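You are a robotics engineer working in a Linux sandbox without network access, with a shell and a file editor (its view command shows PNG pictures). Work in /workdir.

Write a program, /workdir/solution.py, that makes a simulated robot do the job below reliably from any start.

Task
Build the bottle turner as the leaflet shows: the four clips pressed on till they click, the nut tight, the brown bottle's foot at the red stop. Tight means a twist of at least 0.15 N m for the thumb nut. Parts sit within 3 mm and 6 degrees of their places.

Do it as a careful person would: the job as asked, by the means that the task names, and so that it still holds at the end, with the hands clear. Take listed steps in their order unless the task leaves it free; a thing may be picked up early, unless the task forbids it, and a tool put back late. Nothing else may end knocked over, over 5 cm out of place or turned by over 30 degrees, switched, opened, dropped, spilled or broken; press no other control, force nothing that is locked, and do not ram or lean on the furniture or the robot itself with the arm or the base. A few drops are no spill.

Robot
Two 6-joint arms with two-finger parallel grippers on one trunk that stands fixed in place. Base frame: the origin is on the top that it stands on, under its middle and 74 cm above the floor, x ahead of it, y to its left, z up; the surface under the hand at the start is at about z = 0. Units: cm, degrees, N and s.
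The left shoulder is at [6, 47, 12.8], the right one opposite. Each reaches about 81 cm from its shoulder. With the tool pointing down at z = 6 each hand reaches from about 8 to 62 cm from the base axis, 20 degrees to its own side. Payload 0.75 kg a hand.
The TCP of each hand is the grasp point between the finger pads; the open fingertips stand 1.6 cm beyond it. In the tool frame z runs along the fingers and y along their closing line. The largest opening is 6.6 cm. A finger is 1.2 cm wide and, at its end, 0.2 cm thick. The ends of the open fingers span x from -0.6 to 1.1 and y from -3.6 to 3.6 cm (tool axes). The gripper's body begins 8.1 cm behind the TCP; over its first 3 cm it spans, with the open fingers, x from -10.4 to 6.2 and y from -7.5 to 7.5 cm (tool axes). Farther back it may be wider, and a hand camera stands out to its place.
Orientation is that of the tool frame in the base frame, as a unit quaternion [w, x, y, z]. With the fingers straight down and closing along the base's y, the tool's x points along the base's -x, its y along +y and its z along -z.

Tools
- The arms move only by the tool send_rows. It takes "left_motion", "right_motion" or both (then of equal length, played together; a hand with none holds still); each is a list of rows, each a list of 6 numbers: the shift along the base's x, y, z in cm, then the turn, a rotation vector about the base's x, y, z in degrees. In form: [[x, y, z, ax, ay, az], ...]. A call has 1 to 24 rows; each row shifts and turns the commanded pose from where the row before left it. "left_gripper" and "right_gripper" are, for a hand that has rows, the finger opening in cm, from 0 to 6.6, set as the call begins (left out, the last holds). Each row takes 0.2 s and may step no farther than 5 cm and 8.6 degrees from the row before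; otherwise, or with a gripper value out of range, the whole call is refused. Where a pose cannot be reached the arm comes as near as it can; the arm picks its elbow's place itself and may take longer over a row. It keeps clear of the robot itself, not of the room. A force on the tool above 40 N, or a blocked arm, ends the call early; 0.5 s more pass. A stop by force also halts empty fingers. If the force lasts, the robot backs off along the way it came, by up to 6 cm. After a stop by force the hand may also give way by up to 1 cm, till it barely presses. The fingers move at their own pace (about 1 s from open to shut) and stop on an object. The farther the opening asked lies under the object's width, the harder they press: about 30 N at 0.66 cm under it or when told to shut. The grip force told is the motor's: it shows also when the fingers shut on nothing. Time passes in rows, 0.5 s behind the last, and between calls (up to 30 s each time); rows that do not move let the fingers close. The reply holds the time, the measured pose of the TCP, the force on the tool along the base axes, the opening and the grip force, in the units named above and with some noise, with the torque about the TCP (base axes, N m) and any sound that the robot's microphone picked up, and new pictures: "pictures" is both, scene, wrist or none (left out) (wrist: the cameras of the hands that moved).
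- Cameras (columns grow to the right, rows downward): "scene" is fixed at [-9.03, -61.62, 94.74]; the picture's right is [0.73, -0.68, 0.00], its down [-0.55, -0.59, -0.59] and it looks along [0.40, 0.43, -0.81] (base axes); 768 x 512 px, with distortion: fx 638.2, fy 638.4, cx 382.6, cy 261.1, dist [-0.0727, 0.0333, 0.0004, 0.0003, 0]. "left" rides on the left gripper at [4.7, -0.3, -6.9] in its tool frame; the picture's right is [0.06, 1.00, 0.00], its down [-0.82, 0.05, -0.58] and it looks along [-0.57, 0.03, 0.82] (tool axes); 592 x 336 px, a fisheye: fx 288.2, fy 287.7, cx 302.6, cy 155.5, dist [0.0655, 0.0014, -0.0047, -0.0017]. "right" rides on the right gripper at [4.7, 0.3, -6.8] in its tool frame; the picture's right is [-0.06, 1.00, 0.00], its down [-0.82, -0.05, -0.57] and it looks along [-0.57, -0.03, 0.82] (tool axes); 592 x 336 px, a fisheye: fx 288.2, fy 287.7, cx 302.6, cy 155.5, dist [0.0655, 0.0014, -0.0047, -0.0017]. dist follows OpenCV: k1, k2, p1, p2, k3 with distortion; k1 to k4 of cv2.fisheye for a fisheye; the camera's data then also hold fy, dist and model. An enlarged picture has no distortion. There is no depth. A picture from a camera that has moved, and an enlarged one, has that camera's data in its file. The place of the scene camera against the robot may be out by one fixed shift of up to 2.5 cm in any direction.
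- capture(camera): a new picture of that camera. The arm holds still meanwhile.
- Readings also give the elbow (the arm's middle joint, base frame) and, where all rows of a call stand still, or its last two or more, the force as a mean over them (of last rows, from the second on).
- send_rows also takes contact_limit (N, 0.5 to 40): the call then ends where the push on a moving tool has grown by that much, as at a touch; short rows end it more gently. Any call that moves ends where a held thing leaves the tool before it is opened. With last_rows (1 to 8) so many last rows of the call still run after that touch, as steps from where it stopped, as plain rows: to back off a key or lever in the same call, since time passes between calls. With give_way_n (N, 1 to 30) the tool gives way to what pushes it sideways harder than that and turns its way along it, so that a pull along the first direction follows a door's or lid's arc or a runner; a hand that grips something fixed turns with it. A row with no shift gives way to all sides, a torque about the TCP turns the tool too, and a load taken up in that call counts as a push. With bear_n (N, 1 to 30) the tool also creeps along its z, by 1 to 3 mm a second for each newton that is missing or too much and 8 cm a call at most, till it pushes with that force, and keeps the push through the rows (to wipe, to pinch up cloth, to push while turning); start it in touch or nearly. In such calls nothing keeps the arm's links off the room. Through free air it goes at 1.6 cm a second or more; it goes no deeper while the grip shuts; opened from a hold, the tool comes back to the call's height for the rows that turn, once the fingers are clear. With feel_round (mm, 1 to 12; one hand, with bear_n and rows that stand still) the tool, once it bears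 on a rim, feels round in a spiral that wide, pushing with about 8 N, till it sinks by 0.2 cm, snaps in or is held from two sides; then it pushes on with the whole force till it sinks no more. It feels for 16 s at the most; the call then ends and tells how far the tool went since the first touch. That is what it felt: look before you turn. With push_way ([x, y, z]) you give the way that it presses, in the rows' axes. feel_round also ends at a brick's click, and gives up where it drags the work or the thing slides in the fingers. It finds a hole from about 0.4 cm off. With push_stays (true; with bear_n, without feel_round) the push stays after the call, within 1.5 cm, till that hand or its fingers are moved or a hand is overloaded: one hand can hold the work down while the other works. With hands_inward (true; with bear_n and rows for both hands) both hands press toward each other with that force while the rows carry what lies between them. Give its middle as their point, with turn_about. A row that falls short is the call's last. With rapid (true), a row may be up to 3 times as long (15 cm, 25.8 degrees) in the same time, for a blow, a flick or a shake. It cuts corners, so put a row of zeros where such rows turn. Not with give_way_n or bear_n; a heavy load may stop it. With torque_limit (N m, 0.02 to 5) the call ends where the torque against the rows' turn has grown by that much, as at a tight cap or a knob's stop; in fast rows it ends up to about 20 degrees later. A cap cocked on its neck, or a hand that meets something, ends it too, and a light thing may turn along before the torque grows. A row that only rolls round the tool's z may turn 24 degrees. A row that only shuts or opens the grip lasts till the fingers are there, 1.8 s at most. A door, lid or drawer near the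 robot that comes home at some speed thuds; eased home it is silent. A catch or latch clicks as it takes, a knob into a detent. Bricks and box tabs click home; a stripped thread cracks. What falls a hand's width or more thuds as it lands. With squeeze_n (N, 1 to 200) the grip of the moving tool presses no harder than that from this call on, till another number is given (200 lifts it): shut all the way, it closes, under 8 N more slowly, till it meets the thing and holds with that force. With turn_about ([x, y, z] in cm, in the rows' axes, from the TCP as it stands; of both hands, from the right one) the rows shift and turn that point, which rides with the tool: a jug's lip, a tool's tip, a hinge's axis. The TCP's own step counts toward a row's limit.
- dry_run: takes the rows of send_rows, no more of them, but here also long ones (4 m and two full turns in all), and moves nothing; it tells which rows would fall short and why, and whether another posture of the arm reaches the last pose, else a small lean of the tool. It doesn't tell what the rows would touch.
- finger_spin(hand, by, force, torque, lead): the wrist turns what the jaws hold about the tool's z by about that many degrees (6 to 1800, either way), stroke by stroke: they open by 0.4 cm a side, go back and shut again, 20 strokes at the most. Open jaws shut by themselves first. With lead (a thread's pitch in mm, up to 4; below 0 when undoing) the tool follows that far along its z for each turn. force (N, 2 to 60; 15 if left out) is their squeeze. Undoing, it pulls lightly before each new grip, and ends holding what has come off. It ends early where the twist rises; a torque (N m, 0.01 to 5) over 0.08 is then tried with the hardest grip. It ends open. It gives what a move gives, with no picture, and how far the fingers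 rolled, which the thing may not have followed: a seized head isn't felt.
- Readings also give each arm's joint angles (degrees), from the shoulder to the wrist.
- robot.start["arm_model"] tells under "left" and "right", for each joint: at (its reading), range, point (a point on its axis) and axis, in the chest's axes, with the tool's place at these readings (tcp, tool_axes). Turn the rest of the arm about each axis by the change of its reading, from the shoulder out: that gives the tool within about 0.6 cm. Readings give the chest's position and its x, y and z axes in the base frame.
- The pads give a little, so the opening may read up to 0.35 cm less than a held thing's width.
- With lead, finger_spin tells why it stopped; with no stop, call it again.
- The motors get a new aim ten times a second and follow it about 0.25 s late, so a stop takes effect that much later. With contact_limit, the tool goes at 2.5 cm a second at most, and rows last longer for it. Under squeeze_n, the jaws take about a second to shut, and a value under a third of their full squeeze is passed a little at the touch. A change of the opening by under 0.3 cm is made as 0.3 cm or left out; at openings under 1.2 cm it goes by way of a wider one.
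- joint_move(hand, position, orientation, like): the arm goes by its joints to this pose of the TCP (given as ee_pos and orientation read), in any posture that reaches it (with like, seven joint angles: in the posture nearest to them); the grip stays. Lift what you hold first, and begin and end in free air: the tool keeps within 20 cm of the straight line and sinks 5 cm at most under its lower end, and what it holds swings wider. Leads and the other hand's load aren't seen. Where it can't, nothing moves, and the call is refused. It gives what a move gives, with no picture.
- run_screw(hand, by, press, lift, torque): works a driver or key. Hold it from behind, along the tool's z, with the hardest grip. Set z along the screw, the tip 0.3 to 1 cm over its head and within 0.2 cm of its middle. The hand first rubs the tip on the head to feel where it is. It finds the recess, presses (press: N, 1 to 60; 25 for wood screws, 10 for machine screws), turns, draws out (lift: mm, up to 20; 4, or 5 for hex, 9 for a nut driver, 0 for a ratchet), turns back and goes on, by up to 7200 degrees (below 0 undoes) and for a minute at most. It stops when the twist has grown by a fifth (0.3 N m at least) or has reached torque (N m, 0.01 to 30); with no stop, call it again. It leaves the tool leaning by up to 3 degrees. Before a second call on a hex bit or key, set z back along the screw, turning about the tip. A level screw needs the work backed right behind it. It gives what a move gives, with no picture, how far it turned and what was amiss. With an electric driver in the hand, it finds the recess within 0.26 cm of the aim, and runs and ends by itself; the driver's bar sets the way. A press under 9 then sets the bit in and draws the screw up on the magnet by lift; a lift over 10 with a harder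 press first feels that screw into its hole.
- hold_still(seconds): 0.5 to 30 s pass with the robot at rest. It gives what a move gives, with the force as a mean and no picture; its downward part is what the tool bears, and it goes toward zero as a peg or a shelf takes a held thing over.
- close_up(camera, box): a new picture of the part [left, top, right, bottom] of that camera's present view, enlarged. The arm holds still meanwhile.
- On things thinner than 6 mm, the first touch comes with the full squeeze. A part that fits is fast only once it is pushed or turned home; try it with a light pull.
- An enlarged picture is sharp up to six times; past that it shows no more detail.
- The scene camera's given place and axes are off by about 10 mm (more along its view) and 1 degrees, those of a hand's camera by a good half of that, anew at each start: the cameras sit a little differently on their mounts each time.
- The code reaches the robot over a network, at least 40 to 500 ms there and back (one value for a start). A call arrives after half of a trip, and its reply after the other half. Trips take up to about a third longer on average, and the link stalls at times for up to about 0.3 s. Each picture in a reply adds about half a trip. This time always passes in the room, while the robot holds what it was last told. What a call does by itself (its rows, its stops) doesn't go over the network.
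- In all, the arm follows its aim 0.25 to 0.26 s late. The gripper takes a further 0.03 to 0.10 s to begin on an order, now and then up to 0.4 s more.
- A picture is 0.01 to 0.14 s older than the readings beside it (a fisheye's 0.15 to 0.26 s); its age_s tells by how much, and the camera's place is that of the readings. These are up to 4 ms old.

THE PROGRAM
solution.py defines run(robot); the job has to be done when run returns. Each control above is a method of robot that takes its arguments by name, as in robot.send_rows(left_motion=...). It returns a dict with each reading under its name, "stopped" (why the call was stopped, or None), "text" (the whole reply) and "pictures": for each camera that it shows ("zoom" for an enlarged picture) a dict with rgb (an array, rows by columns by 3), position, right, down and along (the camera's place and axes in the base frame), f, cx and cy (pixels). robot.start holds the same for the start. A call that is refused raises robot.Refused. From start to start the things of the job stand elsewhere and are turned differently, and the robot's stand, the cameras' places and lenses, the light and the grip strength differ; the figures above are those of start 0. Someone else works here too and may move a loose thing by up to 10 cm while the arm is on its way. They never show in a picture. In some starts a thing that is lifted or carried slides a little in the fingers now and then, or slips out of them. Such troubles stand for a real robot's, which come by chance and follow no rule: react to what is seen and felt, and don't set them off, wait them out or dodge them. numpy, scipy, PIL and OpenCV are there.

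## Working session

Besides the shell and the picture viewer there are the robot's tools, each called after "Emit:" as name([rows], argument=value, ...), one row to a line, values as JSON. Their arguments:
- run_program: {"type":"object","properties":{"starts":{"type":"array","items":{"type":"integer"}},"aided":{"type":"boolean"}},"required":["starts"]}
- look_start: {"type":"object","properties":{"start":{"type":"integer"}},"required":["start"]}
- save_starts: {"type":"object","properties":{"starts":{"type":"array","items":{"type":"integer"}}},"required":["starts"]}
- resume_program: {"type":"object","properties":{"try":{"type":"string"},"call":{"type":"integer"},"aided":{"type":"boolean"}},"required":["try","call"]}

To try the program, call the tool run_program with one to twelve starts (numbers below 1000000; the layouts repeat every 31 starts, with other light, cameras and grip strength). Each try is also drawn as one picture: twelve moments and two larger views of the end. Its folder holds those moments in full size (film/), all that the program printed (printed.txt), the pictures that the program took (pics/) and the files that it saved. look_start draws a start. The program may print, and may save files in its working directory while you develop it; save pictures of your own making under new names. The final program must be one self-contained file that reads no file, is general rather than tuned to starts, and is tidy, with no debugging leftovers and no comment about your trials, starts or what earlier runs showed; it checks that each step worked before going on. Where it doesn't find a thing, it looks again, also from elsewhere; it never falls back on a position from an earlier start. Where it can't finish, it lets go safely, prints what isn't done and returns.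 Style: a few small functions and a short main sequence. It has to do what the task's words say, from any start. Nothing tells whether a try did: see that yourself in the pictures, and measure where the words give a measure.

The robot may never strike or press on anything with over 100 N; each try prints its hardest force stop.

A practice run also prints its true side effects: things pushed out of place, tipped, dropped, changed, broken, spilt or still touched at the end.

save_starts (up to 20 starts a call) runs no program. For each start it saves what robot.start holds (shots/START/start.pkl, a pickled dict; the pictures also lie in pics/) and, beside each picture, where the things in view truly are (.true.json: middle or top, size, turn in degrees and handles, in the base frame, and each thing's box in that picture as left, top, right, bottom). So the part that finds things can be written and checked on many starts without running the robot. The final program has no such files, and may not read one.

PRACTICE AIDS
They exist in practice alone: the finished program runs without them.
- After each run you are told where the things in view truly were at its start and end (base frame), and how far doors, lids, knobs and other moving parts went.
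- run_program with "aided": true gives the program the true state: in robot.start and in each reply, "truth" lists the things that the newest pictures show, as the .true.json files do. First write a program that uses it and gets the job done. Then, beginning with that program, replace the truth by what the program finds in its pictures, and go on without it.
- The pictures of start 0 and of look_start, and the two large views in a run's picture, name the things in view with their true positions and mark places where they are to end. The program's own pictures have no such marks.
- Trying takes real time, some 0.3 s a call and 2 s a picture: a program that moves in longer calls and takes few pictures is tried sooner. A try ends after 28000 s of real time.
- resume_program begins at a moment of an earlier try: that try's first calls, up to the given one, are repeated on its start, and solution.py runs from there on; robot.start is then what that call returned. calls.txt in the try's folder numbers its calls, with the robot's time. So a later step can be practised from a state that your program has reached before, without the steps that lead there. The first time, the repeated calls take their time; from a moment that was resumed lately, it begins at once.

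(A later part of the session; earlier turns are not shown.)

```bash
cd /workdir; wc -l src/*.py; cat src/i_work.py src/j_main.py
```

```text
  172 src/a_geometry.py
  202 src/b_vision.py
  105 src/c_parts.py
  134 src/d_arm.py
   33 src/e_find.py
  121 src/f_hand.py
  153 src/g_bench.py
  158 src/h_survey.py
  441 src/i_work.py
   60 src/j_main.py
 1579 total


# ---------------------------------------------------------------- taking a part


def recheck(picture, thing, covers, score):
    """See from close by whether a thing that fell lies another way up than it seemed."""
    kind, pose, rivals = thing.kind, thing.pose, []
    middle, level = (kind.shape.low + kind.shape.high) / 2, pose[:2, np.argmin(abs(pose[2, :3]))]
    for rest, turn in product(kind.rests, range(0, 360, 90)):
        guess = about_z(np.degrees(np.arctan2(level[1], level[0])) + turn) @ rest
        guess = moved(guess, (apply(pose, middle) - apply(guess, middle)) * [1, 1, 0])
        if guess[:3, 2] @ pose[:3, 2] < 0.7:
            rivals.append(sight(picture, Thing(kind, guess), covers, 0.7, 15))
    best = max(rivals, key=lambda found: found.score + 0.03 * is_upright(found.pose), default=None)
    if best and best.score > score + (0.1 if is_upright(pose) else 0.04):
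        thing.pose = levelled(best.pose, kind)
        raise Setback(f"the {kind.name} lies otherwise than it seemed")


def take(bench, plan, lift=4):
    """Look at the thing from nearer and nearer, grip it and lift it."""
    hand, thing, grasp = plan.hand, plan.thing, plan.turn @ plan.grasp
    print("== take", thing.kind.name, hand.side, "cost %.1f lean %d" % (plan.cost, np.degrees(np.arcsin(-plan.grasp[2, 0]))), plan.width, plan.opening, thing.pose[:3, 3], hand.reply.get("clock"), hand.robot.n)
    thing.failed_grasps.append(plan.grasp)
    make_way(bench, hand)
    bench.swing(hand, thing.pose @ grasp @ at(-BACK), width=plan.opening)
    for backs, doubt in (((2.8,), 0.35), ((1.2, 0), 0.12)):
        picture = hand.look(thing.pose)
        found = sight(picture, thing, bench.covers(picture, thing), doubt, 15 * doubt)
        print("see %.2f %.2f %d" % (found.share, found.score, found.seen), gap(thing.pose, found.pose))
        if thing.fallen:
            recheck(picture, thing, bench.covers(picture, thing), max(found.score, FAINT))
        if found.score < FAINT:
            thing.lose()
            raise Setback(f"the {thing.kind.name} isn't where it was")
        thing.pose = found.pose
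        for back in backs:
            hand.settle(thing.pose @ grasp @ at(-back), 0.25 if back else 0.12)
    hold = inv(hand.pose) @ thing.pose @ plan.turn
    hand.grip(0)
    print("grip", hand.width, gap(inv(plan.grasp), hold))
    if abs(hand.width + 0.1 - plan.width) > 0.35:
        hand.grip(plan.opening)
        raise Setback(f"the fingers missed the {thing.kind.name}")
    hand.load, hand.hold, hand.held_width, thing.handled = thing, hold, hand.width, True
    thing.failed_grasps.pop()
    hand.glide(moved(hand.pose, (0, 0, lift)))


def let_go(hand):
    """Take the load off the arm, open the fingers a little and draw them back."""
    hand.load = None
    hand.follow([hand.joints] * 3, free=False, width=opening(hand.held_width + 0.1, 0.8))
    hand.glide(hand.pose @ at(-BACK), free=False)


def turned_goal(bench, hand, goal):
    """The goal, turned as suits the way the load is held, and the effort there."""
    efforts = bench.put_efforts(hand, hand.load, goal, inv(hand.hold), hand.held_width)
    return goal @ hand.load.kind.turns[np.argmin(efforts)], min(efforts)


def set_down(bench, hand, spot):
    """Put the load down on the table."""
    thing, goal = hand.load, turned_goal(bench, hand, spot)[0]
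    print("== set down", thing.kind.name, goal[:3, 3])
    bench.swing(hand, moved(goal, (0, 0, 4)) @ inv(hand.hold))
    hand.look(goal)
    hand.settle(moved(goal, (0, 0, 0.8)) @ inv(hand.hold), 0.3)
    sink(hand, goal, 4)
    let_go(hand)
    thing.pose, thing.failed_grasps = goal, []


def put_aside(bench, hand):
    """Put the load back on its support, or on a free spot of the table."""
    thing = hand.load
    spots = list(bench.free_spots(thing, thing.kind.rests[0])) if thing.home is None else [thing.home]
    if not spots:
        raise Setback(f"there is no room to put the {thing.kind.name} down")
    set_down(bench, hand, min(spots, key=lambda spot: turned_goal(bench, hand, spot)[1]))


def restage(bench, things, goal, bound):
    """The best way to move one of the things to a spot from where it is easier to take to the goal, or at least more upright."""
    best = None
    for thing in things:
        kind, middle = thing.kind, (thing.pose + goal)[:3, 3] / 2
        for rest in kind.rests[bool(kind.support):1 if is_ready(thing) else None]:
            for spot in sorted(bench.free_spots(thing, rest), key=lambda each: np.linalg.norm(each[:3, 3] - middle))[:8]:
                onward = min(bench.plan(thing, spot, goal, kind.grips, bound).cost, 30 - 10 * rest[2, 2])
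                first = bench.plan(thing, thing.pose, spot, kind.grips + kind.spare_grips, bound - onward) if onward < bound else None
                if first and first.hand:
                    best, bound = (first, spot), first.cost + onward
    return best


def fetch(bench, kind, goal):
    """Take up a loose thing of this kind in a grip that suits the goal; gives the hand."""
    for _ in range(4):
        if any(thing.pose is None for thing in bench.loose(kind)):
            search(bench, [kind])
        things = [thing for thing in bench.loose(kind) if thing.pose is not None]
        things = ([thing for thing in things if np.linalg.norm(gap(thing.pose, goal)[:3]) < 3]
                  or [thing for thing in things if thing.score > CLEAR] or things)
        plan = min((bench.plan(thing, thing.pose, goal, kind.grips) for thing in things), key=lambda each: each.cost, default=Plan(np.inf))
        detour = restage(bench, things, goal, plan.cost - 1) if plan.cost > 3.5 else None
        if detour:
            first, spot = detour
            take(bench, first)
            set_down(bench, first.hand, spot)
        elif plan.hand:
            take(bench, plan)
            return plan.hand
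        else:
            for thing in things:
                thing.lose()
            break
    raise Setback(f"no {kind.name} is found within reach")


# ---------------------------------------------------------------- fitting a part


# Shifts ahead, to the left and up, as the hand faces: to look past its load, and to try again for a hole.
LOOKOUTS = [(0, 0, 0), (0, 4.5, 0), (0, -4.5, 0), (-9, 6, 2), (-9, -6, 2), (-16, 12, 2), (-16, -12, 2), (5, 9, 4), (5, -9, 4)]
ASIDES = 0.12 * np.array([(0, 0, 0), (0, 0, 0), (1, 0, 0), (-1, 0, 0), (0, 1, 0), (0, -1, 0), (2, 0, 0), (-2, 0, 0)])
TWIST, TIGHT = 0.22, 0.25  # N m at which a quick stroke on the nut ends, and a slow one
PITCH = 0.1


def over(goal, kind, up):
    return moved(goal, goal[:3, 0] * kind.slant * max(up, 0) + [0, 0, up])


def height(hand, goal):
    """How far the load is above its goal."""
    return (hand.pose @ hand.hold)[2, 3] - goal[2, 3]


def beside(pose, tool, shift):
    return moved(pose, apply(about_z(heading_of(tool @ about_y(180))), shift))


def sink(hand, goal, force):
    """Lower the load to the goal in small steps; where it is held up, bear on it with at most that force."""
    kind, push = hand.load.kind, 0
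    while push <= force and height(hand, goal) > kind.floor:
        before = height(hand, goal)
        up = max(before - (0.7 if 1 < before < kind.depth - 0.6 else 0.35), kind.floor - 0.15)
        hand.follow([hand.solve(over(goal, kind, up) @ inv(hand.hold))], free=False, push=push)
        print("  sink", push, gap(np.eye(4), inv(goal) @ hand.pose @ hand.hold), hand.reply[hand.side + "_ft_force"], hand.reply["stopped"] or "", hand.heard)
        push = 0 if height(hand, goal) < before - 0.15 else push + 4


def locate(bench, hand, host, seat, otherwise=None, picture=None):
    """Look where a seat on its host appears; gives otherwise if too much is hidden to tell."""
    picture = picture or hand.look(host.pose @ seat)
    base = found = sight(picture, bench.base, bench.covers(picture, bench.base, hand.load), 0.3, 1.5)
    print("base %.2f %.2f %.2f %.2f" % (found.share, found.score, found.whole, found.doubt(host.stance @ seat)), gap(bench.base.pose, found.pose))
    if base.whole > 0.06 and base.score < CLEAR:
        hand.glide(moved(hand.pose, (0, 0, 5)), free=False)
        find_base(bench)
        raise Setback("the base isn't where it was")
    if base.doubt(np.eye(4)) < 0.2:
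        bench.shift_base(levelled(base.pose, BASE))
    if host is not bench.base:
        guess = base.pose @ host.seat
        link = carry(guess, base.pose)
        found = fit(picture, host.kind.shape, guess, link @ base.cov @ link.T + spread(guess, guess, *host.kind.play),
                    bench.covers(picture, host, hand.load))
        print("host %.2f %.2f %d %.2f" % (found.share, found.score, found.seen, found.doubt(seat)), gap(np.eye(4), inv(guess) @ found.pose))
    if found.doubt(seat) < 0.12 and found.score > FAINT:
        anchor = inv(base.pose) @ found.pose @ at(host.kind.anchor)
        host.stance = frame(anchor[:3, 3], (0, 0, heading_of(anchor))) @ at(-host.kind.anchor)
    elif otherwise is None or base.doubt(host.stance @ seat) > 0.18:
        return otherwise
    return base.pose @ host.stance @ seat


def approach(bench, hand, host, seat):
    """Bring the load over its seat, and give the seat's pose; if the load hides it from everywhere, the other hand looks."""
    kind = hand.load.kind
    for shift in LOOKOUTS:
        pose = over(host.pose @ seat, kind, kind.depth + 4) @ inv(hand.hold)
        pose = beside(pose, pose, shift)
        if bench.risk(hand, hand.solve(pose)) < 20 and (hand.solve(pose)[2] > 33 or not any(shift)):
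            bench.swing(hand, pose)
            goal = locate(bench, hand, host, seat)
            check_reach(hand, over(host.pose @ seat, kind, kind.depth + 2) @ inv(hand.hold))
            if goal is not None:
                break
    else:
        find_base(bench)
        goal = host.pose @ seat
    if any(shift):
        bench.swing(hand, over(goal, kind, kind.depth + 3) @ inv(hand.hold))
    return goal


def seated(kind, miss, tilt=5):
    """Whether a thing that is off its seat by this pose sits well."""
    miss, (aside, up) = gap(np.eye(4), miss), kind.leeway
    return abs(miss[:2]).max() < aside and -0.6 < miss[2] < up and np.linalg.norm(miss[3:5 if kind.symmetry < 90 else 6]) < tilt


def check_reach(hand, pose):
    if hand.strain(hand.solve(pose)) == np.inf:
        raise Setback(f"the {hand.load.kind.name} can't be brought to its place as it is held")


def insert(bench, hand, host, seat):
    """Bring the load down into its seat by eye; where it meets the rim, lift it and try a little to one side."""
    kind = hand.load.kind
    goal, effort = turned_goal(bench, hand, host.pose @ seat)
    print("== insert", kind.name, "effort %.1f" % effort, hand.robot.n)
    if effort == np.inf:
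        put_aside(bench, hand)
        raise Setback(f"the {kind.name} needs another grip")
    seat = inv(host.pose) @ goal @ about_z(STROKE * (kind is NUT))
    goal = approach(bench, hand, host, seat)
    for aside in ASIDES:
        for up in (1.9, 1.1, 0.45):
            if up < 1.9:
                goal = locate(bench, hand, host, seat, goal)
            hover = over(beside(goal, hand.pose, aside), kind, kind.depth + up) @ inv(hand.hold)
            check_reach(hand, hover)
            hand.glide(hover)
            print("  hover", gap(np.eye(4), inv(goal) @ hand.pose @ hand.hold))
        hand.settle(hover, 0.13, hand.hold[:3, 3], 0.3)
        for step in kind.entry:
            hand.glide(beside(goal, hand.pose, aside) @ step @ inv(hand.hold), free=False)
            print("  entry", gap(np.eye(4), inv(goal) @ hand.pose @ hand.hold), hand.reply[hand.side + "_ft_force"])
        sink(hand, beside(goal, hand.pose, aside), min(kind.push, 8))
        if 0.2 < height(hand, goal) < kind.depth - 0.4:
            sink(hand, goal, kind.push)
        goal = locate(bench, hand, host, seat, goal)
        print("in", gap(np.eye(4), inv(goal) @ hand.load.pose))
        if seated(kind, inv(goal) @ hand.load.pose) or "snap" in hand.heard:
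            return goal
        hand.glide(moved(hand.pose, (0, 0, kind.depth + 2.8 - height(hand, goal))), free=False)
    put_aside(bench, hand)
    raise Setback(f"the {kind.name} didn't go in")


def inspect(bench, hand, thing, host, seat):
    """Check by eye, from two places if need be, that the thing sits in its seat; if not, it counts as loose again."""
    for again in (False, True):
        if again:
            bench.swing(hand, overlook(hand, thing.pose[:3, 3], thing.pose[2, 3] + thing.kind.shape.high[2] + 8))
        picture = hand.look(thing.pose)
        goal = locate(bench, hand, host, seat, host.pose @ seat, picture)
        found, askew = (fit(picture, thing.kind.shape, goal, spread(goal, goal, *doubts), bench.covers(picture, thing))
                        for doubts in [((0.2, 0.15, 0.2), (4, 1, 2)), ((0.6, 0.6, 0.3), 12)])
        print("final %.2f %.2f %d" % (found.share, found.score, found.seen), gap(np.eye(4), inv(goal) @ found.pose), "%.2f" % askew.score, gap(np.eye(4), inv(goal) @ askew.pose) if askew.score > found.score + 0.03 else "")
        if askew.score > found.score + 0.08:
            found = askew
        if found.score > FAINT and seated(thing.kind, inv(goal) @ found.pose, 9):
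            return
    thing.lose()
    if found.score > FAINT:
        thing.pose = found.pose
    raise Setback(f"the {thing.kind.name} didn't stay in its place")


def mount(bench, kind, host, seat, finish=None):
    """Fit a thing of this kind into the seat on its host."""
    hand = next((hand for hand in bench.hands if hand.load), None) or fetch(bench, kind, host.pose @ seat)
    thing, hand.heard = hand.load, ""
    goal = insert(bench, hand, host, seat)
    if finish:
        finish(hand, goal, host)
    thing.seat = thing.stance = inv(bench.base.pose) @ host.pose @ seat
    thing.pose = bench.base.pose @ thing.seat
    let_go(hand)
    thing.snapped = "snap" in hand.heard
    inspect(bench, hand, thing, host, seat)
    return thing


def reach_for(bench, thing, grips):
    """The easiest way to grip a thing where it sits."""
    plan = bench.plan(thing, thing.pose, thing.pose, grips)
    if not plan.hand:
        raise Setback(f"the {thing.kind.name} is out of reach")
    return plan


def bear_down(hand):
    """Press straight down, harder and harder, till something snaps."""
    start = aim = hand.pose
    for force in (8, 16, 22, 27, 32, 37, 42):
        hand.follow([hand.solve(aim)], free=False, push=force)
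        drift = apply(hand.pose, PAD) - apply(start, PAD)
        print("  press", force, drift, gap(start, hand.pose)[3:], hand.reply[hand.side + "_ft_force"], hand.reply["stopped"] or "", hand.heard)
        if "snap" in hand.heard or hand.reply["stopped"] or np.linalg.norm(drift) > 0.6:
            break
        aim = moved(aim, -drift * [0.6, 0.6, 0])
    hand.follow([hand.solve(start)] * 2, free=False)


def press(bench, clip):
    """Set the fingertips on the clip and press it till it snaps."""
    if clip.snapped:
        return
    plan = reach_for(bench, clip, [((0, 0, 1.9), 0, 1.2)])
    hand, grasp = plan.hand, plan.turn @ plan.grasp
    tip = np.array([0.28 - 0.5 * np.sign(round(grasp[2, 0], 3)), 0, 1.55])
    grasp = moved(grasp, [0, 0, 1.4] - apply(grasp, tip))
    print("== press", hand.side, "cost %.1f lean %d" % (plan.cost, np.degrees(np.arcsin(-plan.grasp[2, 0]))), hand.robot.n)
    make_way(bench, hand)
    bench.swing(hand, clip.pose @ at(4) @ grasp, width=2.8)
    goal = locate(bench, hand, clip, np.eye(4), clip.pose)
    hand.glide(goal @ at(2) @ grasp, width=1.6)
    goal = locate(bench, hand, clip, np.eye(4), goal)
    for up in (1, 0.4):
        hand.glide(goal @ at(up) @ grasp)
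    hand.heard = ""
    hand.glide(goal @ at(-0.1) @ grasp, free=False)
    print("  touch", gap(np.eye(4), inv(goal) @ hand.pose @ inv(grasp)))
    bear_down(hand)
    hand.glide(moved(hand.pose, (0, 0, 5)), free=False)
    clip.snapped = "snap" in hand.heard
    if not clip.snapped:
        raise Setback("a clip didn't click")


def line_up(hand, goal, base):
    """Hold the bottle just clear of the rollers, exactly at its place along them."""
    hand.settle(moved(goal, (0, 0, 0.2)) @ inv(hand.hold), 0.07, hand.hold[:3, 3], 0.4)


def foot_miss(bench, bottle):
    """Look down on the bottle's foot; gives how far it is from its place at the stop."""
    foot = bottle.pose @ frame((-10, 0, 0))
    views = [(hand, pointing(foot[:3, 3], heading_of(foot) + heading, lean) @ at(-8))
             for heading, lean in ((0, -25), (45, 0), (90, 15)) for hand in bench.hands]
    hand, pose = min(views, key=lambda view: bench.risk(view[0], view[0].solve(view[1])))
    make_way(bench, hand)
    bench.swing(hand, pose, width=OPEN)
    picture = hand.look(foot)
    goal = locate(bench, hand, bench.base, bottle.seat, bottle.pose, picture)
    found = fit(picture, BOTTLE.shape, goal, spread(goal, goal, (0.3, 0.1, 0.1), (1, 0.5, 1)), bench.covers(picture, bottle))
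    print("foot", hand.side, round(heading_of(inv(foot) @ pose @ about_y(180))), "%.2f" % found.score, gap(np.eye(4), inv(goal) @ found.pose), hand.robot.n)
    return (inv(goal) @ found.pose)[0, 3]


def lay_bottle(bench):
    """Lay the bottle on the rollers, and lift it along them till its foot is seen to be at the stop."""
    bottle, seat = bench.one(BOTTLE), frame((-0.06, -2, 8.65))
    if bottle.seat is None:
        mount(bench, BOTTLE, bench.base, seat, line_up)
    for allowed in (0.12, 0.12, 0.15, 0.2):
        miss = foot_miss(bench, bottle)
        if abs(miss) < allowed:
            return
        plan, bottle.seat = reach_for(bench, bottle, BOTTLE.grips), None
        take(bench, plan, 0.3)
        line_up(plan.hand, bottle.pose @ frame((-miss, 0, 0)), bench.base)
        let_go(plan.hand)
        bottle.seat, bottle.pose = seat, bench.base.pose @ seat
    raise Setback("the bottle's foot isn't at the stop")


def stroke(hand, axis, hold, end, **options):
    """Turn the hand about the z of this frame till what it holds has that heading."""
    start = heading_of(inv(axis) @ hand.pose @ hold)
    headings = np.r_[np.linspace(start, end, int(abs(end - start) / 7.5) + 2)[1:], end]
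    hand.follow([hand.solve(axis @ about_z(heading) @ inv(hold)) for heading in headings], free=False, **options)
    print("  stroke", gap(np.eye(4), inv(axis) @ hand.pose @ hold), "%.2f" % np.dot(hand.reply[hand.side + "_moment"], hand.pose[:3, 2]), hand.width, (hand.reply["stopped"] or "")[:70], hand.heard)


def engage(hand, goal, arm):
    """Give the nut its first turn, pressing lightly."""
    stroke(hand, goal @ at(-0.3, (0, 0, -STROKE)), hand.hold, -STROKE, torque_limit=TWIST)


def square_up(hand, goal, arm):
    """With the hopper in its hole, swing the arm square to the base; leave the hopper against the way the post leans."""
    hole = frame((0, -7.5, 0))
    aside = (inv(arm.stance @ hole) @ arm.seat @ hole)[0, 3]
    print("  square up", aside)
    hand.glide(moved(goal, arm.pose[:3, :2] @ [aside + 0.06, 0.15]) @ inv(hand.hold), free=False)


def twist(hand):
    """How hard the nut resists the hand's turn."""
    return -np.dot(hand.reply[hand.side + "_moment"], hand.pose[:3, 2])


def pull_tight(hand, axis, hold, idle):
    """Turn the nut on in small steps, with no stop to jerk it back; gives the most twist that is felt twice running."""
    felt, most = [0], 0
    for heading in range(STROKE - 3, -10, -3):
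        hand.follow([hand.solve(axis @ about_z(heading) @ inv(hold))] * 2, free=False)
        felt.append(twist(hand) - idle)
        most = max(most, min(felt[-2:]))
        if most > TIGHT:
            break
    print("  pull %.2f idle %.2f" % (most, idle), np.round(felt[1:], 2), gap(np.eye(4), inv(axis) @ hand.pose @ hold), hand.reply[hand.side + "_finger_force"], hand.heard)
    return most


def tighten(bench, arm):
    """Set the nut on its stud, run it down in quick strokes till it resists, and pull it tight in slow ones."""
    nut = bench.one(NUT)
    if nut.seat is None:
        mount(bench, NUT, arm, at(1.15), engage)
    plan = reach_for(bench, nut, NUT.grips)
    hand, hold, idle, firm = plan.hand, inv(plan.grasp), [], 0
    seat = NUT.turns[np.argmin(bench.put_efforts(hand, nut, nut.pose, plan.grasp, plan.width))]
    print("== tighten cost %.1f lean %d" % (plan.cost, np.degrees(np.arcsin(-plan.grasp[2, 0]))), hand.robot.n)
    make_way(bench, hand)
    bench.swing(hand, nut.pose @ seat @ about_z(STROKE) @ plan.grasp @ at(-3), width=3.6)
    for _ in range(28):
        stud = locate(bench, hand, arm, np.eye(4), arm.pose)
        axis = stud @ about_z(-heading_of(inv(bench.base.pose) @ stud)) @ at(nut.seat[2, 3] - arm.seat[2, 3]) @ seat
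        hand.settle(axis @ about_z(STROKE) @ plan.grasp, 0.12)
        hand.grip(0)
        if abs(hand.width + 0.1 - plan.width) > 0.5:
            hand.grip(3.6)
            break
        if firm:
            felt = pull_tight(hand, axis, hold, np.clip(np.median(idle), 0, 0.06))
        else:
            stroke(hand, axis, hold, -STROKE, torque_limit=TWIST)
            felt = TWIST if hand.reply["stopped"] else twist(hand) - np.median(idle or 0)
            idle.append(twist(hand))
        sunk = (STROKE - heading_of(inv(axis) @ hand.pose @ hold)) / 360 * PITCH
        nut.seat[2, 3] = max(nut.seat[2, 3] - sunk, arm.seat[2, 3] + 0.6)
        firm = firm + 1 if felt > 0.17 else 0
        hand.grip(3.6)
        if (firm > 2 or firm > 1 and felt > TIGHT) and nut.seat[2, 3] < arm.seat[2, 3] + 0.68:
            return hand.glide(hand.pose @ at(-BACK), free=False)
        if not hand.command_known:
            hand.pin_command()
        stroke(hand, axis @ at(0.7), hold, STROKE)
    hand.glide(hand.pose @ at(-BACK), free=False)
    inspect(bench, hand, nut, arm, inv(arm.seat) @ nut.seat)
    raise Setback("the thumb nut isn't tight")


# ---------------------------------------------------------------- the job


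class GiveUp(Exception):
    """A step failed time after time."""


def persist(bench, step, *arguments):
    """Do a step; after a setback lift the hands clear and try again."""
    for attempt in range(8):
        try:
            for hand in bench.hands:
                if attempt and hand.pose[2, 3] < 20:
                    hand.glide(moved(hand.pose, (0, 0, 5)), free=False)
            return step(bench, *arguments)
        except (Setback, bench.robot.Refused) as setback:
            print(f"Setback: {setback}.")
            reason = str(setback)
    raise GiveUp(reason)


def build(bench):
    base = bench.base
    blocks = [persist(bench, mount, BLOCK, base, frame((x, y, 1.2))) for x, y in BLOCK_HOLES]
    persist(bench, mount, PEG, base, frame((-11, -2, 1.2)))
    for y in (0.6, -4.6):
        persist(bench, mount, ROLLER, base, frame((-5, y, 5.4)))
    for block in reversed(blocks):
        clip = persist(bench, mount, CLIP, block, at(4.2))
        persist(bench, press, clip)
    persist(bench, mount, PAN, base, frame((10, -2, 1.2)))
    post = persist(bench, mount, POST, base, frame((7.8, 5.5, 1.2)))
    persist(bench, lay_bottle)
    arm = persist(bench, mount, ARM, post, at(12.2))
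    persist(bench, tighten, arm)
    persist(bench, mount, HOPPER, arm, frame((0, -7.5, -2)), square_up)


def withdraw(bench):
    """Put down what is held, and park both hands."""
    for hand in bench.hands:
        try:
            if hand.load:
                put_aside(bench, hand)
            park(bench, hand)
        except (Setback, bench.robot.Refused) as setback:
            print(f"While withdrawing, {setback}.")


def run(robot):
    bench = Bench(robot)
    try:
        persist(bench, survey_base)
        persist(bench, search, list(STOCK))
        build(bench)
    except GiveUp as reason:
        print(f"Not done: {reason}. Still to fit:", ", ".join(thing.kind.name for thing in bench.loose(*STOCK)))
    withdraw(bench)
```

```bash
cd /workdir; cat dev/drive.py; cat src/f_hand.py
```

```text
from aid import *
import traceback,time
NOM={'stop peg':[(-11,-2,5.4)],'bearing block':[(x,y,3.7) for x,y in BLOCK_HOLES],'roller':[(-5,.6,5.4),(-5,-4.6,5.4)],'bearing clip':[(x,y,6.05) for x,y in BLOCK_HOLES],
 'hopper post':[(7.8,5.5,7.9)],'catch pan':[(10,-2,2.7)],'small brown bottle':[(-.05,-2,8.65)],'hopper arm':[(7.8,1.65,13.4)],'sand hopper':[(7.8,-2,14.6)]}
def judge(T):
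    b=[t for t in T if t['name']=='turner base'][0]; B=frame([*b['centre'][:2],0],[0,0,b['yaw']]); out=[]
    for t in T:
        if t['name'] in NOM:
            c=apply(inv(B),t['centre']); d=min((c-n for n in NOM[t['name']]),key=np.linalg.norm); yaw=(t['yaw']-b['yaw']+45)%90-45
            out.append('%s %s%s t%s%s'%(t['name'].split()[-1][:4],','.join('%.0f'%(x*10) for x in d),'' if t['name'] in('stop peg','sand hopper') else ' y%.0f'%yaw,t.get('tilt'),' !!' if np.linalg.norm(d)>.3 else ''))
    print('JUDGE(mm)',len(out),'; '.join(out))
def drop(robot,bench,plan,mode,rng):
    h=plan.hand; th=h.load
    if mode=='lie':
        spots=sorted(bench.free_spots(th,at(th.kind.rests[0][2,3])),key=lambda s:30*(s[0,3]<20)+np.linalg.norm(s[:2,3]-th.pose[:2,3])+rng.uniform(0,12))
        for k in range(400):
            a=rng.uniform(0,2*np.pi); s=spots[min(k//12,len(spots)-1)]
            P=moved(frame(s[:3,3])@about_z(rng.uniform(-180,180))@at(0),(0,0,0),rng.uniform(35,60)*np.array([np.cos(a),np.sin(a),0])*(.3 if th.kind in(PAN,ARM,BOTTLE,ROLLER) else 1))
            P[2,3]+=2.5-apply(P,th.kind.shape.points)[:,2].min()
            if bench.effort(h,P@inv(h.hold),6.6,1,th)<2.5: break
        bench.swing(h,moved(P,(0,0,3))@inv(h.hold)); h.glide(P@inv(h.hold))
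    print('== DROP',mode,th.kind.name,tw(h.pose@h.hold),robot.n)
    robot.send_rows(**{h.side+'_motion':[[0]*6]*3,h.side+'_gripper':6.6}); robot.send_rows(**{h.side+'_motion':[[0,0,2,0,0,0]]*5}); h.command=moved(h.command,(0,0,10))
    T=robot.capture(camera='scene').get('truth') or []; p=(h.pose@h.hold)[:2,3]
    for t in sorted([t for t in T if KINDS.get(t['name']) is th.kind],key=lambda t:np.linalg.norm(t['centre'][:2]-p))[:1]: print('== FELL',t['name'],t['centre'],t['yaw'],t['tilt'])
    h.grip(0)
def go(robot,state=None,stop=99,drops={},off=0,watch=0):
    start=int(os.getcwd().split('start')[-1]); todo=dict(drops.get(start,{})); take0=core.take; rng=np.random.default_rng(start)
    if isinstance(state,dict): state=state[start]
    def peek(hand):
        T={t['name']:t for t in hand.robot.capture(camera=hand.side)['truth']+hand.robot.capture(camera='scene')['truth']}
        if all(k in T for k in('turner base','hopper arm','hopper post')):
            b,a,p=(T[k] for k in('turner base','hopper arm','hopper post')); B=frame([*b['centre'][:2],0],[0,0,b['yaw']])
            return 'arm %+d post %+d t%d'%((a['yaw']-b['yaw']+45)%90-45,(p['yaw']-b['yaw']+45)%90-45,a['tilt'])
    stroke0=core.stroke; nst=[0]
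    def stroke(hand,axis,hold,end,**o):
        nst[0]+=1
        if watch and nst[0]>watch:
            out=[peek(hand)]; h0=heading_of(inv(axis)@hand.pose@hold)
            for e in np.linspace(h0,end,5)[1:]:
                stroke0(hand,axis,hold,e,**o); tips=apply(inv(axis)@hand.pose,finger_shape(round(hand.width,1)).points)
                out.append('%s z%.2f'%(peek(hand),tips[:,2].min()))
                if hand.reply['stopped']: break
            print('## to',end,' | '.join(map(str,out)))
        else: stroke0(hand,axis,hold,end,**o)
    core.stroke=stroke
    line0=core.line_up; offs=[off]
    def line_up(hand,goal,base): line0(hand,goal@frame((offs.pop() if offs else 0,0,0)),base)
    core.line_up=line_up
    def take(bench,plan,*a):
        take0(bench,plan,*a)
        if count[0]-1 in todo: drop(robot,bench,plan,todo.pop(count[0]-1),rng)
    core.take=take
    robot=setup(robot); done=[]; count=[0]; orig=core.persist; t0=time.time()
    if state:
        bench,done=restore(robot,'/workdir/runs/'+state); robot.n=int(state.split('_')[-1][:-4])
        for h in bench.hands: h.note(robot.start if 'right_ee_pos' in robot.start else robot.hold_still(seconds=.5))
        core.Bench=lambda robot: bench
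    def persist(bench,step,*args):
        k=count[0]; count[0]+=1
        if k<len(done): return None if done[k] is None else bench.things[done[k]]
        if k>=stop: raise core.GiveUp('dev stop')
        save(bench,robot,'%d %s'%(k,step.__name__),list(done))
        r=orig(bench,step,*args); done.append(bench.things.index(r) if isinstance(r,Thing) else None); return r
    core.persist=persist; fits=open('fits.pkl','wb'); fit0=core.fit; names={id(k.shape):n for n,k in ALL.items()}
    def fit(picture,shape,*a):
        r=fit0(picture,shape,*a)
        if id(shape) in names: pickle.dump((robot.n,names[id(shape)],picture.pose,r.pose,r.score,picture.cast),fits); fits.flush()
        return r
    core.fit=fit
    try: core.run(robot)
    except Exception: traceback.print_exc(file=sys.stdout)
    T=robot.capture(camera='scene').get('truth')
    if T: judge(T)
    print('real %.0f s'%(time.time()-t0))


# ---------------------------------------------------------------- the hands and their cameras


WIDE, NEAR = [60, 0, 540, 336], [110, 0, 490, 336]  # parts of a hand camera's view
OPEN = 6.6
BODY = np.concatenate([np.stack(np.meshgrid(*(np.linspace(a, b, int((b - a) / 2.2) + 2) for a, b in spans)), -1).reshape(-1, 3)
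                       for spans in [((-3.2, 3.2), (-8, 8), (-11.5, -7.6)), ((2.5, 6.7), (-1.7, 1.7), (-10.5, -7.4)),
                                     ((-13.5, -4), (-3.1, 3.1), (-15, -7.6)), ((-4.5, 4.5), (-3.5, 3.5), (-22, -13))]])
ELBOW = circle(14, 0)[::4]


@lru_cache(None)
def finger_shape(width, step=0.1):
    return Shape(step, *fingers(width))


def camera_pose(data):
    return from_axes([data["right"], data["down"], data["along"]], data["position"])


class Hand(Arm):
    """An arm with its gripper and camera; its poses are corrected by the joints' offsets."""

    def __init__(self, robot, side):
        super().__init__(robot, side)
        self.sign = 1 if side == "left" else -1
        self.offsets = np.zeros(6)
        self.told_mount = self.mount = inv(self.reading) @ camera_pose(robot.start["pictures"][side])
        self.cast = self.load = self.hold = self.held_width = None

    @property
    def pose(self):
        return self.forward(self.joints + self.offsets)[2]

    def solve(self, pose):
        return self.inverse(pose, 13) - self.offsets

    def send(self, rows, **options):
        super().send(rows, **options)
        if self.load and self.width < self.held_width - 1:
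            thing, self.load = self.load, None
            print("LOST", thing.kind.name, (self.pose @ self.hold)[:3, 3], self.reply["stopped"], self.heard)
            thing.pose = self.pose @ self.hold
            thing.lose()
            raise Setback(f"the {thing.kind.name} slipped out of the fingers")

    def strain(self, joints):
        """A cost that grows near the joints' limits and the arm's singular postures."""
        low, high = np.maximum(self.limits[0], [-175, -175, 14, -175, 8, -175]), self.limits[1]
        room = np.minimum(joints - low, high - joints)
        return np.inf if room.min() < 2 else np.sum(np.clip(1 - room / [25, 15, 30, 25, 25, 25], 0, 1) ** 2) + (joints[5] / 400) ** 2

    def points(self, joints, width):
        """Points on the hand, under the forearm and round the elbow."""
        elbow, wrist, tool = self.forward(joints + self.offsets)
        forearm = np.linspace(elbow[:3, 3], wrist[:3, 3], 12) - [0, 0, 4]
        return np.r_[apply(tool, np.r_[finger_shape(round(width, 1), 0.7).points, BODY]), forearm, elbow[:3, 3] + ELBOW]

    def look(self, pose=None):
        """A wide picture, or a narrower one if this pose lies well within it and no big load fills it."""
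        near = (pose is not None and unit((inv(self.pose @ self.mount) @ pose)[:3, 3])[2] > 0.88
                and not (self.load and self.width > 4))
        reply = self.robot.close_up(camera=self.side, box=NEAR if near else WIDE)
        self.listen(reply)
        data = reply["pictures"]["zoom"]
        self.joints = self.inverse(camera_pose(data) @ inv(self.told_mount))
        if self.cast is None:
            self.cast = colour_cast(data)
            self.find_mount(Picture(data, self.mount, self.cast))
        picture = Picture(data, self.pose @ self.mount, self.cast)
        picture.fingers = [(finger_shape(round(self.width, 1)), self.pose)]
        if self.load:
            picture.fingers.append((self.load.kind.shape, self.sight_load(picture)))
        return picture

    def find_mount(self, picture):
        """Measure where the camera sits against the open fingers."""
        cov = spread(np.eye(4), self.mount, (0.35, 0.35, 0.5), 0.6)
        found = max((fit(picture, finger_shape(OPEN), frame(self.mount[:3, 2] * depth), cov)
                     for depth in (-1.8, -0.9, 0, 0.9, 1.8)), key=lambda each: each.score)
        found = fit(picture, finger_shape(OPEN), found.pose, cov)
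        if found.share > 0.7:
            self.mount = inv(found.pose) @ self.mount

    def sight_load(self, picture):
        """Measure how the load sits in the fingers; it may have slid down or turned."""
        def attempt(drop, shift, turn):
            guess = moved(self.pose @ self.hold, (0, 0, -drop))
            cov = spread(guess, self.pose @ frame(PAD), (shift, 0.08, shift), (1, turn, 1.5))
            return fit(picture, self.load.kind.shape, guess, cov, picture.fingers)

        found = attempt(0, 0.15, 2)
        drops = (0.3, 1.1, 1.9, 2.7) if self.load.kind.shape.high[2] > 4 else (0.3,)
        slid = max((attempt(drop, 0.4, 8) for drop in drops), key=lambda each: each.score)
        print("held %.2f %.2f %d" % (found.score, slid.score, found.seen), gap(self.hold, inv(self.pose) @ found.pose), gap(found.pose, slid.pose) if slid.score > found.score + 0.03 else "")
        self.load.pose = (slid if slid.score > found.score + 0.07 else found).pose
        self.hold = inv(self.pose) @ self.load.pose
        return self.load.pose

    def grip(self, width):
        self.send(np.zeros((2, 6)), squeeze_n=200, width=width)

    def glide(self, pose, step=1.0, **options):
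        """Go to a pose in a straight line."""
        start, way = self.pose, gap(self.pose, pose)
        count = int(max(np.linalg.norm(way[:3]) / step, np.linalg.norm(way[3:]) / 4)) + 1
        parts = np.minimum(np.arange(1, count + 2) / count, 1)
        self.follow([self.solve(moved(start, part * way[:3], part * way[3:])) for part in parts], **options)

    def settle(self, pose, within, point=PAD, upright=0.6):
        """Go to a pose, and correct it till this point of the tool stands at its place; upright weighs the height."""
        for k in range(4):
            miss = apply(pose, point) - apply(self.pose, point)
            if np.linalg.norm(miss * [1, 1, upright]) < within and abs(gap(self.pose, pose)[3:]).max() < 1:
                break
            self.glide(pose)
            if self.reply["stopped"] or k > 0 and np.linalg.norm(gap(self.pose, pose)[:3]) > 0.8:
                raise Setback("the hand was held up on its way")
        print("  settle", k, apply(pose, point) - apply(self.pose, point))
```

```bash
cd /workdir; cat src/c_parts.py; cat src/g_bench.py
```

```text
# ---------------------------------------------------------------- the hand and the parts


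def fingers(width):
    pieces = []
    for way in (1, -1):
        sections = [(-8, -2.7, 2.6, 0.9, 3.0), (-5.5, -2.8, 3.0, 0.7, 2.9), (-3, -1.86, 1.69, 0.45, 2.16),
                    (1.55, -0.21, 0.78, 0, 0.165)]
        rings = [rect(x1 - x0, y1 - y0, z, (x0 + x1) / 2, way * (width + y0 + y1) / 2) for z, x0, x1, y0, y1 in sections]
        pieces += [loft("", rings[:3]), loft("black", rings[2:])]
    return pieces


class Kind:
    """A kind of thing: its shape and colour, how it lies ready, and how it is gripped.

    rest is its height when it lies ready, and tumbles are the poses that it may come to after a fall;
    symmetry is the turn about z that leaves it as it was; each grip is a point, a heading and a width,
    and spare grips only serve to move it on the table;
    depth is how far it goes down into its seat, on a slant along its x or through the entry poses,
    under at most that push, and till it is no higher than floor;
    play is its shift and turn there, and leeway how far aside and how high it may seem;
    anchor is the height at which it bears the next part;
    support is what it lies ready on.
    """

    def __init__(self, name, *pieces, step=0.15, colour="", rest=0, tumbles=(), symmetry=180, grips=(), spare_grips=(),
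                 depth=1.2, slant=0, entry=(), push=16, floor=-0.5, play=(0.04, 1), leeway=(0.3, 0.3), anchor=0, support=()):
        self.name, self.shape, self.colour, self.rests = name, Shape(step, *pieces), colour, [at(rest), *tumbles]
        self.symmetry, self.grips, self.spare_grips = symmetry, list(grips), list(spare_grips)
        self.depth, self.slant, self.entry, self.push, self.floor = depth, slant, entry, push, floor
        self.play, self.leeway, self.anchor = play, leeway, anchor
        self.turns = [about_z(turn) for turn in range(0, 360, symmetry)]
        self.support = support and Kind("support", *support, step=2)


def at(z, turn=(0, 0, 0)):
    return frame((0, 0, z), turn)


BLOCK_HOLES = [(3.4, 0.6), (3.4, -4.6), (-13.4, 0.6), (-13.4, -4.6)]
STAND = [turned("", [(7, -0.5), (7, 2)])]
BASE = Kind("base",
            loft("", [rect(32, 16, z, radius=0.8) for z in (0, 2.4)]),
            loft("", [rect(4.2, 3.8, z, 7.8, 5.5, 0.3) for z in (2.4, 4.6)]),
            rim("lit wood", rect(32, 16, 2.4, radius=0.8), hole=False),
            rim("lit wood", rect(4.2, 3.8, 4.6, 7.8, 5.5, 0.3), hole=False),
            *(rim("lit wood", ring) for ring in [rect(1.46, 2.26, 2.4, x, y) for x, y in BLOCK_HOLES] + [
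                circle(1.48, 2.4, -11, -2), rect(9.12, 5.72, 2.4, 10, -2), rect(2.26, 1.86, 4.6, 7.8, 5.5)]),
            step=0.25, colour="wood", symmetry=360)
PEG = Kind("stop peg", turned("any", [(1.4, 0), (1.4, 5.8)]), turned("red", [(1.8, 5.8), (1.8, 8.25), (1.5, 8.4)]),
           colour="red", rest=0.5, tumbles=[at(0.7, (0, 88, 0))], symmetry=20, grips=[((0, 0, 6.7), 0, 1.8)], support=STAND)
BLOCK = Kind("bearing block", loft("green", [rect(1.3, 2.1, 0), rect(1.4, 2.2, 0.05), rect(1.4, 2.2, 3.8)]),
             *(loft("green", [rect(1.4, 0.665, z, 0, way * 0.7675) for z in (3.8, 4.79)] + [rect(1.4, 0.41, 5, 0, way * 0.8)])
               for way in (1, -1)),
             colour="green", tumbles=[at(0.7, (0, 90, 0)), at(1.1, (90, 0, 0))],
             grips=[((0, 0, 3), 0, 2.2), ((0, 0, 3), 90, 1.4)], anchor=4.2)
ROLLER = Kind("roller", turned("black", [(2.65, -7.6), (2.8, -7.52), (2.8, 7.52), (2.65, 7.6)], ALONG_X),
              turned("any", [(0.8, -9.1), (0.8, 9.1)], ALONG_X),
              step=0.3, colour="black", rest=2.3, tumbles=[at(1.4)], grips=[((0, 0, -0.45), 0, 2.8)], depth=2.2,
              support=[box("", (-10.5, -5, -2.3), (10.5, 5, -1.6)), box("", (7.8, -5, -1.6), (9.1, 5, 0.5)),
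                       box("", (-9.1, -5, -1.6), (-7.8, 5, 0.5))])
CLIP = Kind("clip", loft("orange", [rect(1.4, 2.9, 1.1), rect(1.4, 2.9, 1.35), rect(1.3, 2.8, 1.4)]),
            box("orange", (-0.7, 1.12, 0), (0.7, 1.45, 1.1)), box("orange", (-0.7, -1.45, 0), (0.7, -1.12, 1.1)),
            colour="orange", tumbles=[at(0.7, (0, 90, 0)), at(1.4, (0, 180, 0)), at(1.45, (90, 0, 0))],
            grips=[((0, 0, 0.8), 0, 2.9)], depth=1.1, push=4, floor=0.15,
            play=((0.25, 0.08, 0.1), 2), leeway=(0.65, 0.3), anchor=1.4,
            spare_grips=[((0, y, 0.85), 90 + skew, 1.4) for y in (-0.75, 0.75) for skew in (0, 18, -18, 34, -34)]
            + [((0, 0, 0.85), skew, 2.9) for skew in (12, -12)])
POST = Kind("hopper post", box("brown", (-1.1, -0.9, 0), (1.1, 0.9, 11.6)),
            loft("any", [rect(1.2, 1.2, 11.6), rect(1.2, 1.2, 12.55), rect(0.9, 0.9, 12.7)]),
            turned("any", [(0.6, 12.7), (0.6, 13.28), (0.48, 13.4)]),
            colour="brown", rest=0.5, tumbles=[at(1.1, (0, 90, 0)), at(0.9, (90, 0, 0))],
            grips=[((0, 0, 8.5), 0, 1.8), ((0, 0, 8.5), 90, 2.2)], depth=3.4,
            anchor=12.2, support=STAND)
PAN = Kind("catch pan", loft("", [rect(9, 5.6, z, radius=0.43) for z in (0, 3)]),
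           rim("white", rect(9, 5.6, 3, radius=0.43), hole=False), rim("white", rect(8.44, 5.04, 3, radius=0.2)),
           colour="white", grips=[((0, 0, 2.1), 0, 5.6)],
           entry=[frame((-0.3, -0.25, 2.1), (-4, 5, 0)), frame((-0.3, -0.25, 1.42), (-4, 5, 0)), frame((-0.3, 0.22, 1.35), (-4, 5, 0)),
                  frame((-0.3, 0.15, 1), (0, 5, 0)), frame((0.25, 0.1, 1), (0, 5, 0)), frame((0.2, 0.05, 0.6))])
BOTTLE = Kind("bottle",
              turned("glass", [(4.6, -10), (5.06, -9.95), (5.45, -9.82), (5.71, -9.63), (5.8, -9.4), (5.8, 0.57),
                               (5.47, 1.32), (2.91, 3.5), (2.5, 8.6), (2.6, 10)], ALONG_X),
              band("blue", 5.59, 1.13, -1), band("blue", 4.13, 2.49, 1),
              step=0.3, colour="glass", rest=3.7, tumbles=[at(2.9)], symmetry=360,
              grips=[((-2, 0, -0.5), turn, 5.8) for turn in (0, 180)], depth=3.85, slant=0.2, push=4, floor=0.7,
              leeway=(0.5, 0.9), support=[box("", (-11.5, -4, -3.7), (1, 4, -2.8))])
ARM = Kind("hopper arm", loft("blue", [rect(3, 10.7, z, 0, -3.85, 0.6) for z in (-0.6, 0.6)]),
           rim("lit blue", rect(1.3, 1.3, 0.6)), rim("lit blue", circle(1.95, 0.6, 0, -7.5)),
           colour="blue", rest=0.6, symmetry=360, grips=[((0, -0.5, 0.15), turn, 3) for turn in (90, 270)],
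           spare_grips=[((0, y, 0.15), turn, 3) for y in (-4, -7) for turn in (90, 270)], depth=2, play=(0.15, (5, 1, 3)))
NUT = Kind("thumb nut", turned("lit yellow", [(2.58, 0), (2.53, 1.33)]),
           turned("lit yellow", [(1.06, 1.53), (1.32, 1.68), (0.96, 1.82), (0.4, 1.9)]),
           colour="yellow", tumbles=[at(1.28, (0, 90, 0))], symmetry=20,
           grips=[((0, 0, 0.95), 0, 2.5)], depth=0.2, push=4, leeway=(0.45, 0.5))
HOPPER = Kind("hopper", turned("yellow", [(0.9, 0), (0.9, 1)]), turned("yellow", [(1.8, 1), (1.8, 2.6)]),
              turned("yellow", [(2.8, 2.6), (5, 4.8), (5, 6.4)]),
              colour="yellow", rest=0.5, tumbles=[at(0.4, (0, 66, 0))], symmetry=20,
              grips=[((0, 0, 5.3), 0, 5)], depth=2, push=4, floor=0.1, support=STAND)
LEAFLET = Kind("leaflet", loft("paper", [rect(0.2, 42.2, z) for z in (0, 30.3)], about_y(30)), step=0.5)
EASEL = Kind("easel", loft("", [rect(20, 45, 0, 8.8), rect(3, 45, 27.5, 16)]), step=3)
PEDESTAL = Kind("pedestal", turned("", [(20.8, 0), (23, 3), (23, 6), (21.4, 10), (15, 12), (12, 18)]), step=5)
POLE = Kind("pole", turned("", [(10, 0), (10, 60)]), step=20)


# ---------------------------------------------------------------- the bench: what is where, and ways round it


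BACK_WALL = 68
BACK = 6  # how far behind a grip the hand pauses to look
LEANS = range(-54, 61, 6)
STROKE = 60  # the hand turns the nut from this many degrees before its goal to as many after it
DETOURS = [np.array([0, -rise, rise * pull, 0, 0, 0]) for rise in (0, 5, 10, 16, 24, 34) for pull in (0, 0.8)[:1 + (rise > 0)]]
STOCK = {BOTTLE: 1, HOPPER: 1, PEG: 1, POST: 1, ARM: 1, NUT: 1, PAN: 1, ROLLER: 2, BLOCK: 4, CLIP: 4}


class Thing:
    """pose is None while it isn't found; home is where its support stands.

    Once it is fitted, seat is its place on the base, and stance is how it was last seen to stand there.
    """

    def __init__(self, kind, pose=None):
        self.kind, self.pose, self.home, self.seat, self.score = kind, pose, None, None, 0
        self.stance, self.last_place, self.failed_grasps = np.eye(4), None, []
        self.handled = self.fallen = self.snapped = False

    def lose(self):
        """Forget where it is; if it was in the hand, or went missing before, it may also have fallen over."""
        self.fallen = self.handled or self.last_place is not None
        self.last_place, self.pose, self.seat, self.score = self.pose[:3, 3], None, None, 0
        self.failed_grasps = []


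# One way to take a thing: the hand, how the thing is turned for it, the tool's pose on the thing so turned,
# and the width between the fingers once they grip and before.
Plan = namedtuple("Plan", "cost hand thing turn grasp width opening", defaults=[None] * 6)


def is_ready(thing):
    """Whether the thing lies as it was laid out, and not as after a fall."""
    return np.allclose(thing.pose[2], thing.kind.rests[0][2], atol=0.3)


def opening(width, play):
    return min(width + play, OPEN)


class Bench:
    def __init__(self, robot):
        self.robot, self.hands = robot, [Hand(robot, side) for side in ("left", "right")]
        self.things = [Thing(PEDESTAL, frame(hand.shoulder * [1, 1, 0])) for hand in self.hands] + [Thing(POLE, frame())]
        self.base, self.easel = Thing(BASE), Thing(EASEL)
        self.left_wall = self.hands[0].shoulder[1] + 9  # taken to be close by till the table is seen to go farther
        self.things += [self.base, self.easel] + [Thing(kind) for kind in STOCK for _ in range(STOCK[kind])]

    def loose(self, *kinds):
        return [thing for thing in self.things if thing.kind in kinds and thing.seat is None]

    def one(self, kind):
        return next(thing for thing in self.things if thing.kind is kind)

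    def fitted(self):
        return [thing for thing in self.things if thing.seat is not None]

    def shapes(self, *skip):
        return ([(thing.kind.shape, thing.pose) for thing in self.things if thing.pose is not None and thing not in skip]
                + [(thing.kind.support.shape, thing.home) for thing in self.things if thing.home is not None])

    def shift_base(self, pose):
        self.base.pose = pose
        for thing in self.fitted():
            thing.pose = pose @ thing.seat

    def covers(self, picture, *skip):
        return picture.fingers + self.shapes(*skip)

    def clearances(self, points, skip):
        """How near the points come to the table, the walls and each thing."""
        gaps = [points[:, 2].min(), BACK_WALL - points[:, 0].max(), self.left_wall - points[:, 1].max()]
        for shape, pose in self.shapes(skip):
            local = apply(inv(pose), points)
            near = local[((local > shape.low - 4) & (local < shape.high + 4)).all(1)]
            if len(near):
                gaps.append(shape.distance(near).min())
        return np.array(gaps)

    def effort(self, hand, pose, width, rise, skip):
        """The cost of working at a tool pose: the arm's strain and the hand's nearness to things."""
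        if pose[2, 2] > -0.3:
            return np.inf
        postures = [hand.solve(each) for each in (pose, pose @ at(-BACK), moved(pose, (0, 0, rise)))]
        cost = sum(hand.strain(joints) for joints in postures)
        for joints in postures:
            if cost < np.inf:
                gaps = self.clearances(hand.points(joints, width), skip)
                cost += np.sum(np.clip(1 - gaps / 1.2, 0, 1) ** 2) if gaps.min() > 0.05 else np.inf
        return cost

    def put_efforts(self, hand, thing, goal, grasp, width):
        """The effort at the goal for each turn that leaves the thing as it is; the nut's is that of a whole stroke."""
        kind = thing.kind
        efforts = [self.effort(hand, goal @ turn @ grasp, opening(width, 0.8), kind.depth + 2, thing) for turn in kind.turns]
        steps = STROKE // kind.symmetry if kind is NUT else 0
        return np.mean([np.roll(efforts, step) for step in range(-steps, steps + 1)], 0)

    def plan(self, thing, start, goal, grips, bound=np.inf):
        """The easiest way, if any costs less than the bound, to take the thing from the start to the goal."""
        kind, best = thing.kind, Plan(bound)
        pad, sides = PAD + [0, 0, 0 if is_upright(start) else 0.3], (0,) if is_upright(goal) else (90, -90)
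        for lean, side, hand, (point, heading, width) in product(sorted(LEANS, key=abs), sides, self.hands, grips):
            skew = (heading + 45) % 90 - 45  # the pads square up a thing that they meet askew
            grasp, wide = pointing(point, heading - skew, lean + side) @ frame(-pad), opening(width, 1.6 + abs(skew) / 20)
            cost = ((lean - 3) / 30) ** 2 + max(abs(lean) - 36, 0) / 6 + (skew / 30) ** 2
            cost += sum(np.exp(-20 * abs(grasp - failed)[:3, :3].max() ** 2) for failed in thing.failed_grasps)
            if cost >= best.cost:
                continue
            turns = [turn @ frame(point) @ about_z(skew) @ inv(frame(point)) for turn in kind.turns]
            takes = [self.effort(hand, start @ turn @ grasp, wide, 1, thing) for turn in turns]
            cost += 0.7 * min(takes)
            if cost < best.cost:
                cost += min(self.put_efforts(hand, thing, goal, grasp, width))
            if cost < best.cost:
                best = Plan(cost, hand, thing, turns[np.argmin(takes)], grasp, width, wide)
        return best

    def free_spots(self, thing, rest):
        """Poses on the table, with room round them, in which the thing rests like that."""
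        points = thing.kind.shape.points[::9]
        for x, y, heading in product((16, 24, 32, 40), range(-36, 37, 9), range(0, thing.kind.symmetry if is_upright(rest) else 360, 90)):
            pose = frame((x, y, 0), (0, 0, heading)) @ rest
            if self.clearances(apply(pose, points), thing)[1:].min() > 3.9:
                yield pose

    def risk(self, hand, joints):
        """A cost that is over 20 where the hand or its load would hit something, or the arm can't go."""
        points = hand.points(joints, hand.width)
        if hand.load:
            points = np.r_[points, apply(hand.forward(joints + hand.offsets)[2] @ hand.hold, hand.load.kind.shape.points[::9])]
        gaps = self.clearances(points, hand.load)
        return np.sum(np.clip(1 - gaps / 4, 0, 2) ** 2 + 20 * (gaps < 0.3)) + min(hand.strain(joints) / 4, 20)

    def swing(self, hand, pose, **options):
        """Go to a pose by the joints, in an arch that clears what is known."""
        hand.pin_command()
        start, end = hand.joints, hand.solve(pose)

        def path(detour, count):
            phase = np.linspace(0, np.pi, count + 1)[1:, None]
            return start + (1 - np.cos(phase)) / 2 * (end - start) + np.sin(phase) * detour

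        detour = min(DETOURS, key=lambda each: 0.01 * abs(each).sum() + sum(self.risk(hand, joints) for joints in path(each, 16)[:-1]))
        count = int(np.max((abs(end - start) / 2 + abs(detour)) * np.pi / [4, 4, 5, 7, 7, 7])) + 3
        hand.follow([*path(detour, count), end], **options)
        if hand.reply["stopped"]:
            raise Setback("the hand was held up on its way")
```

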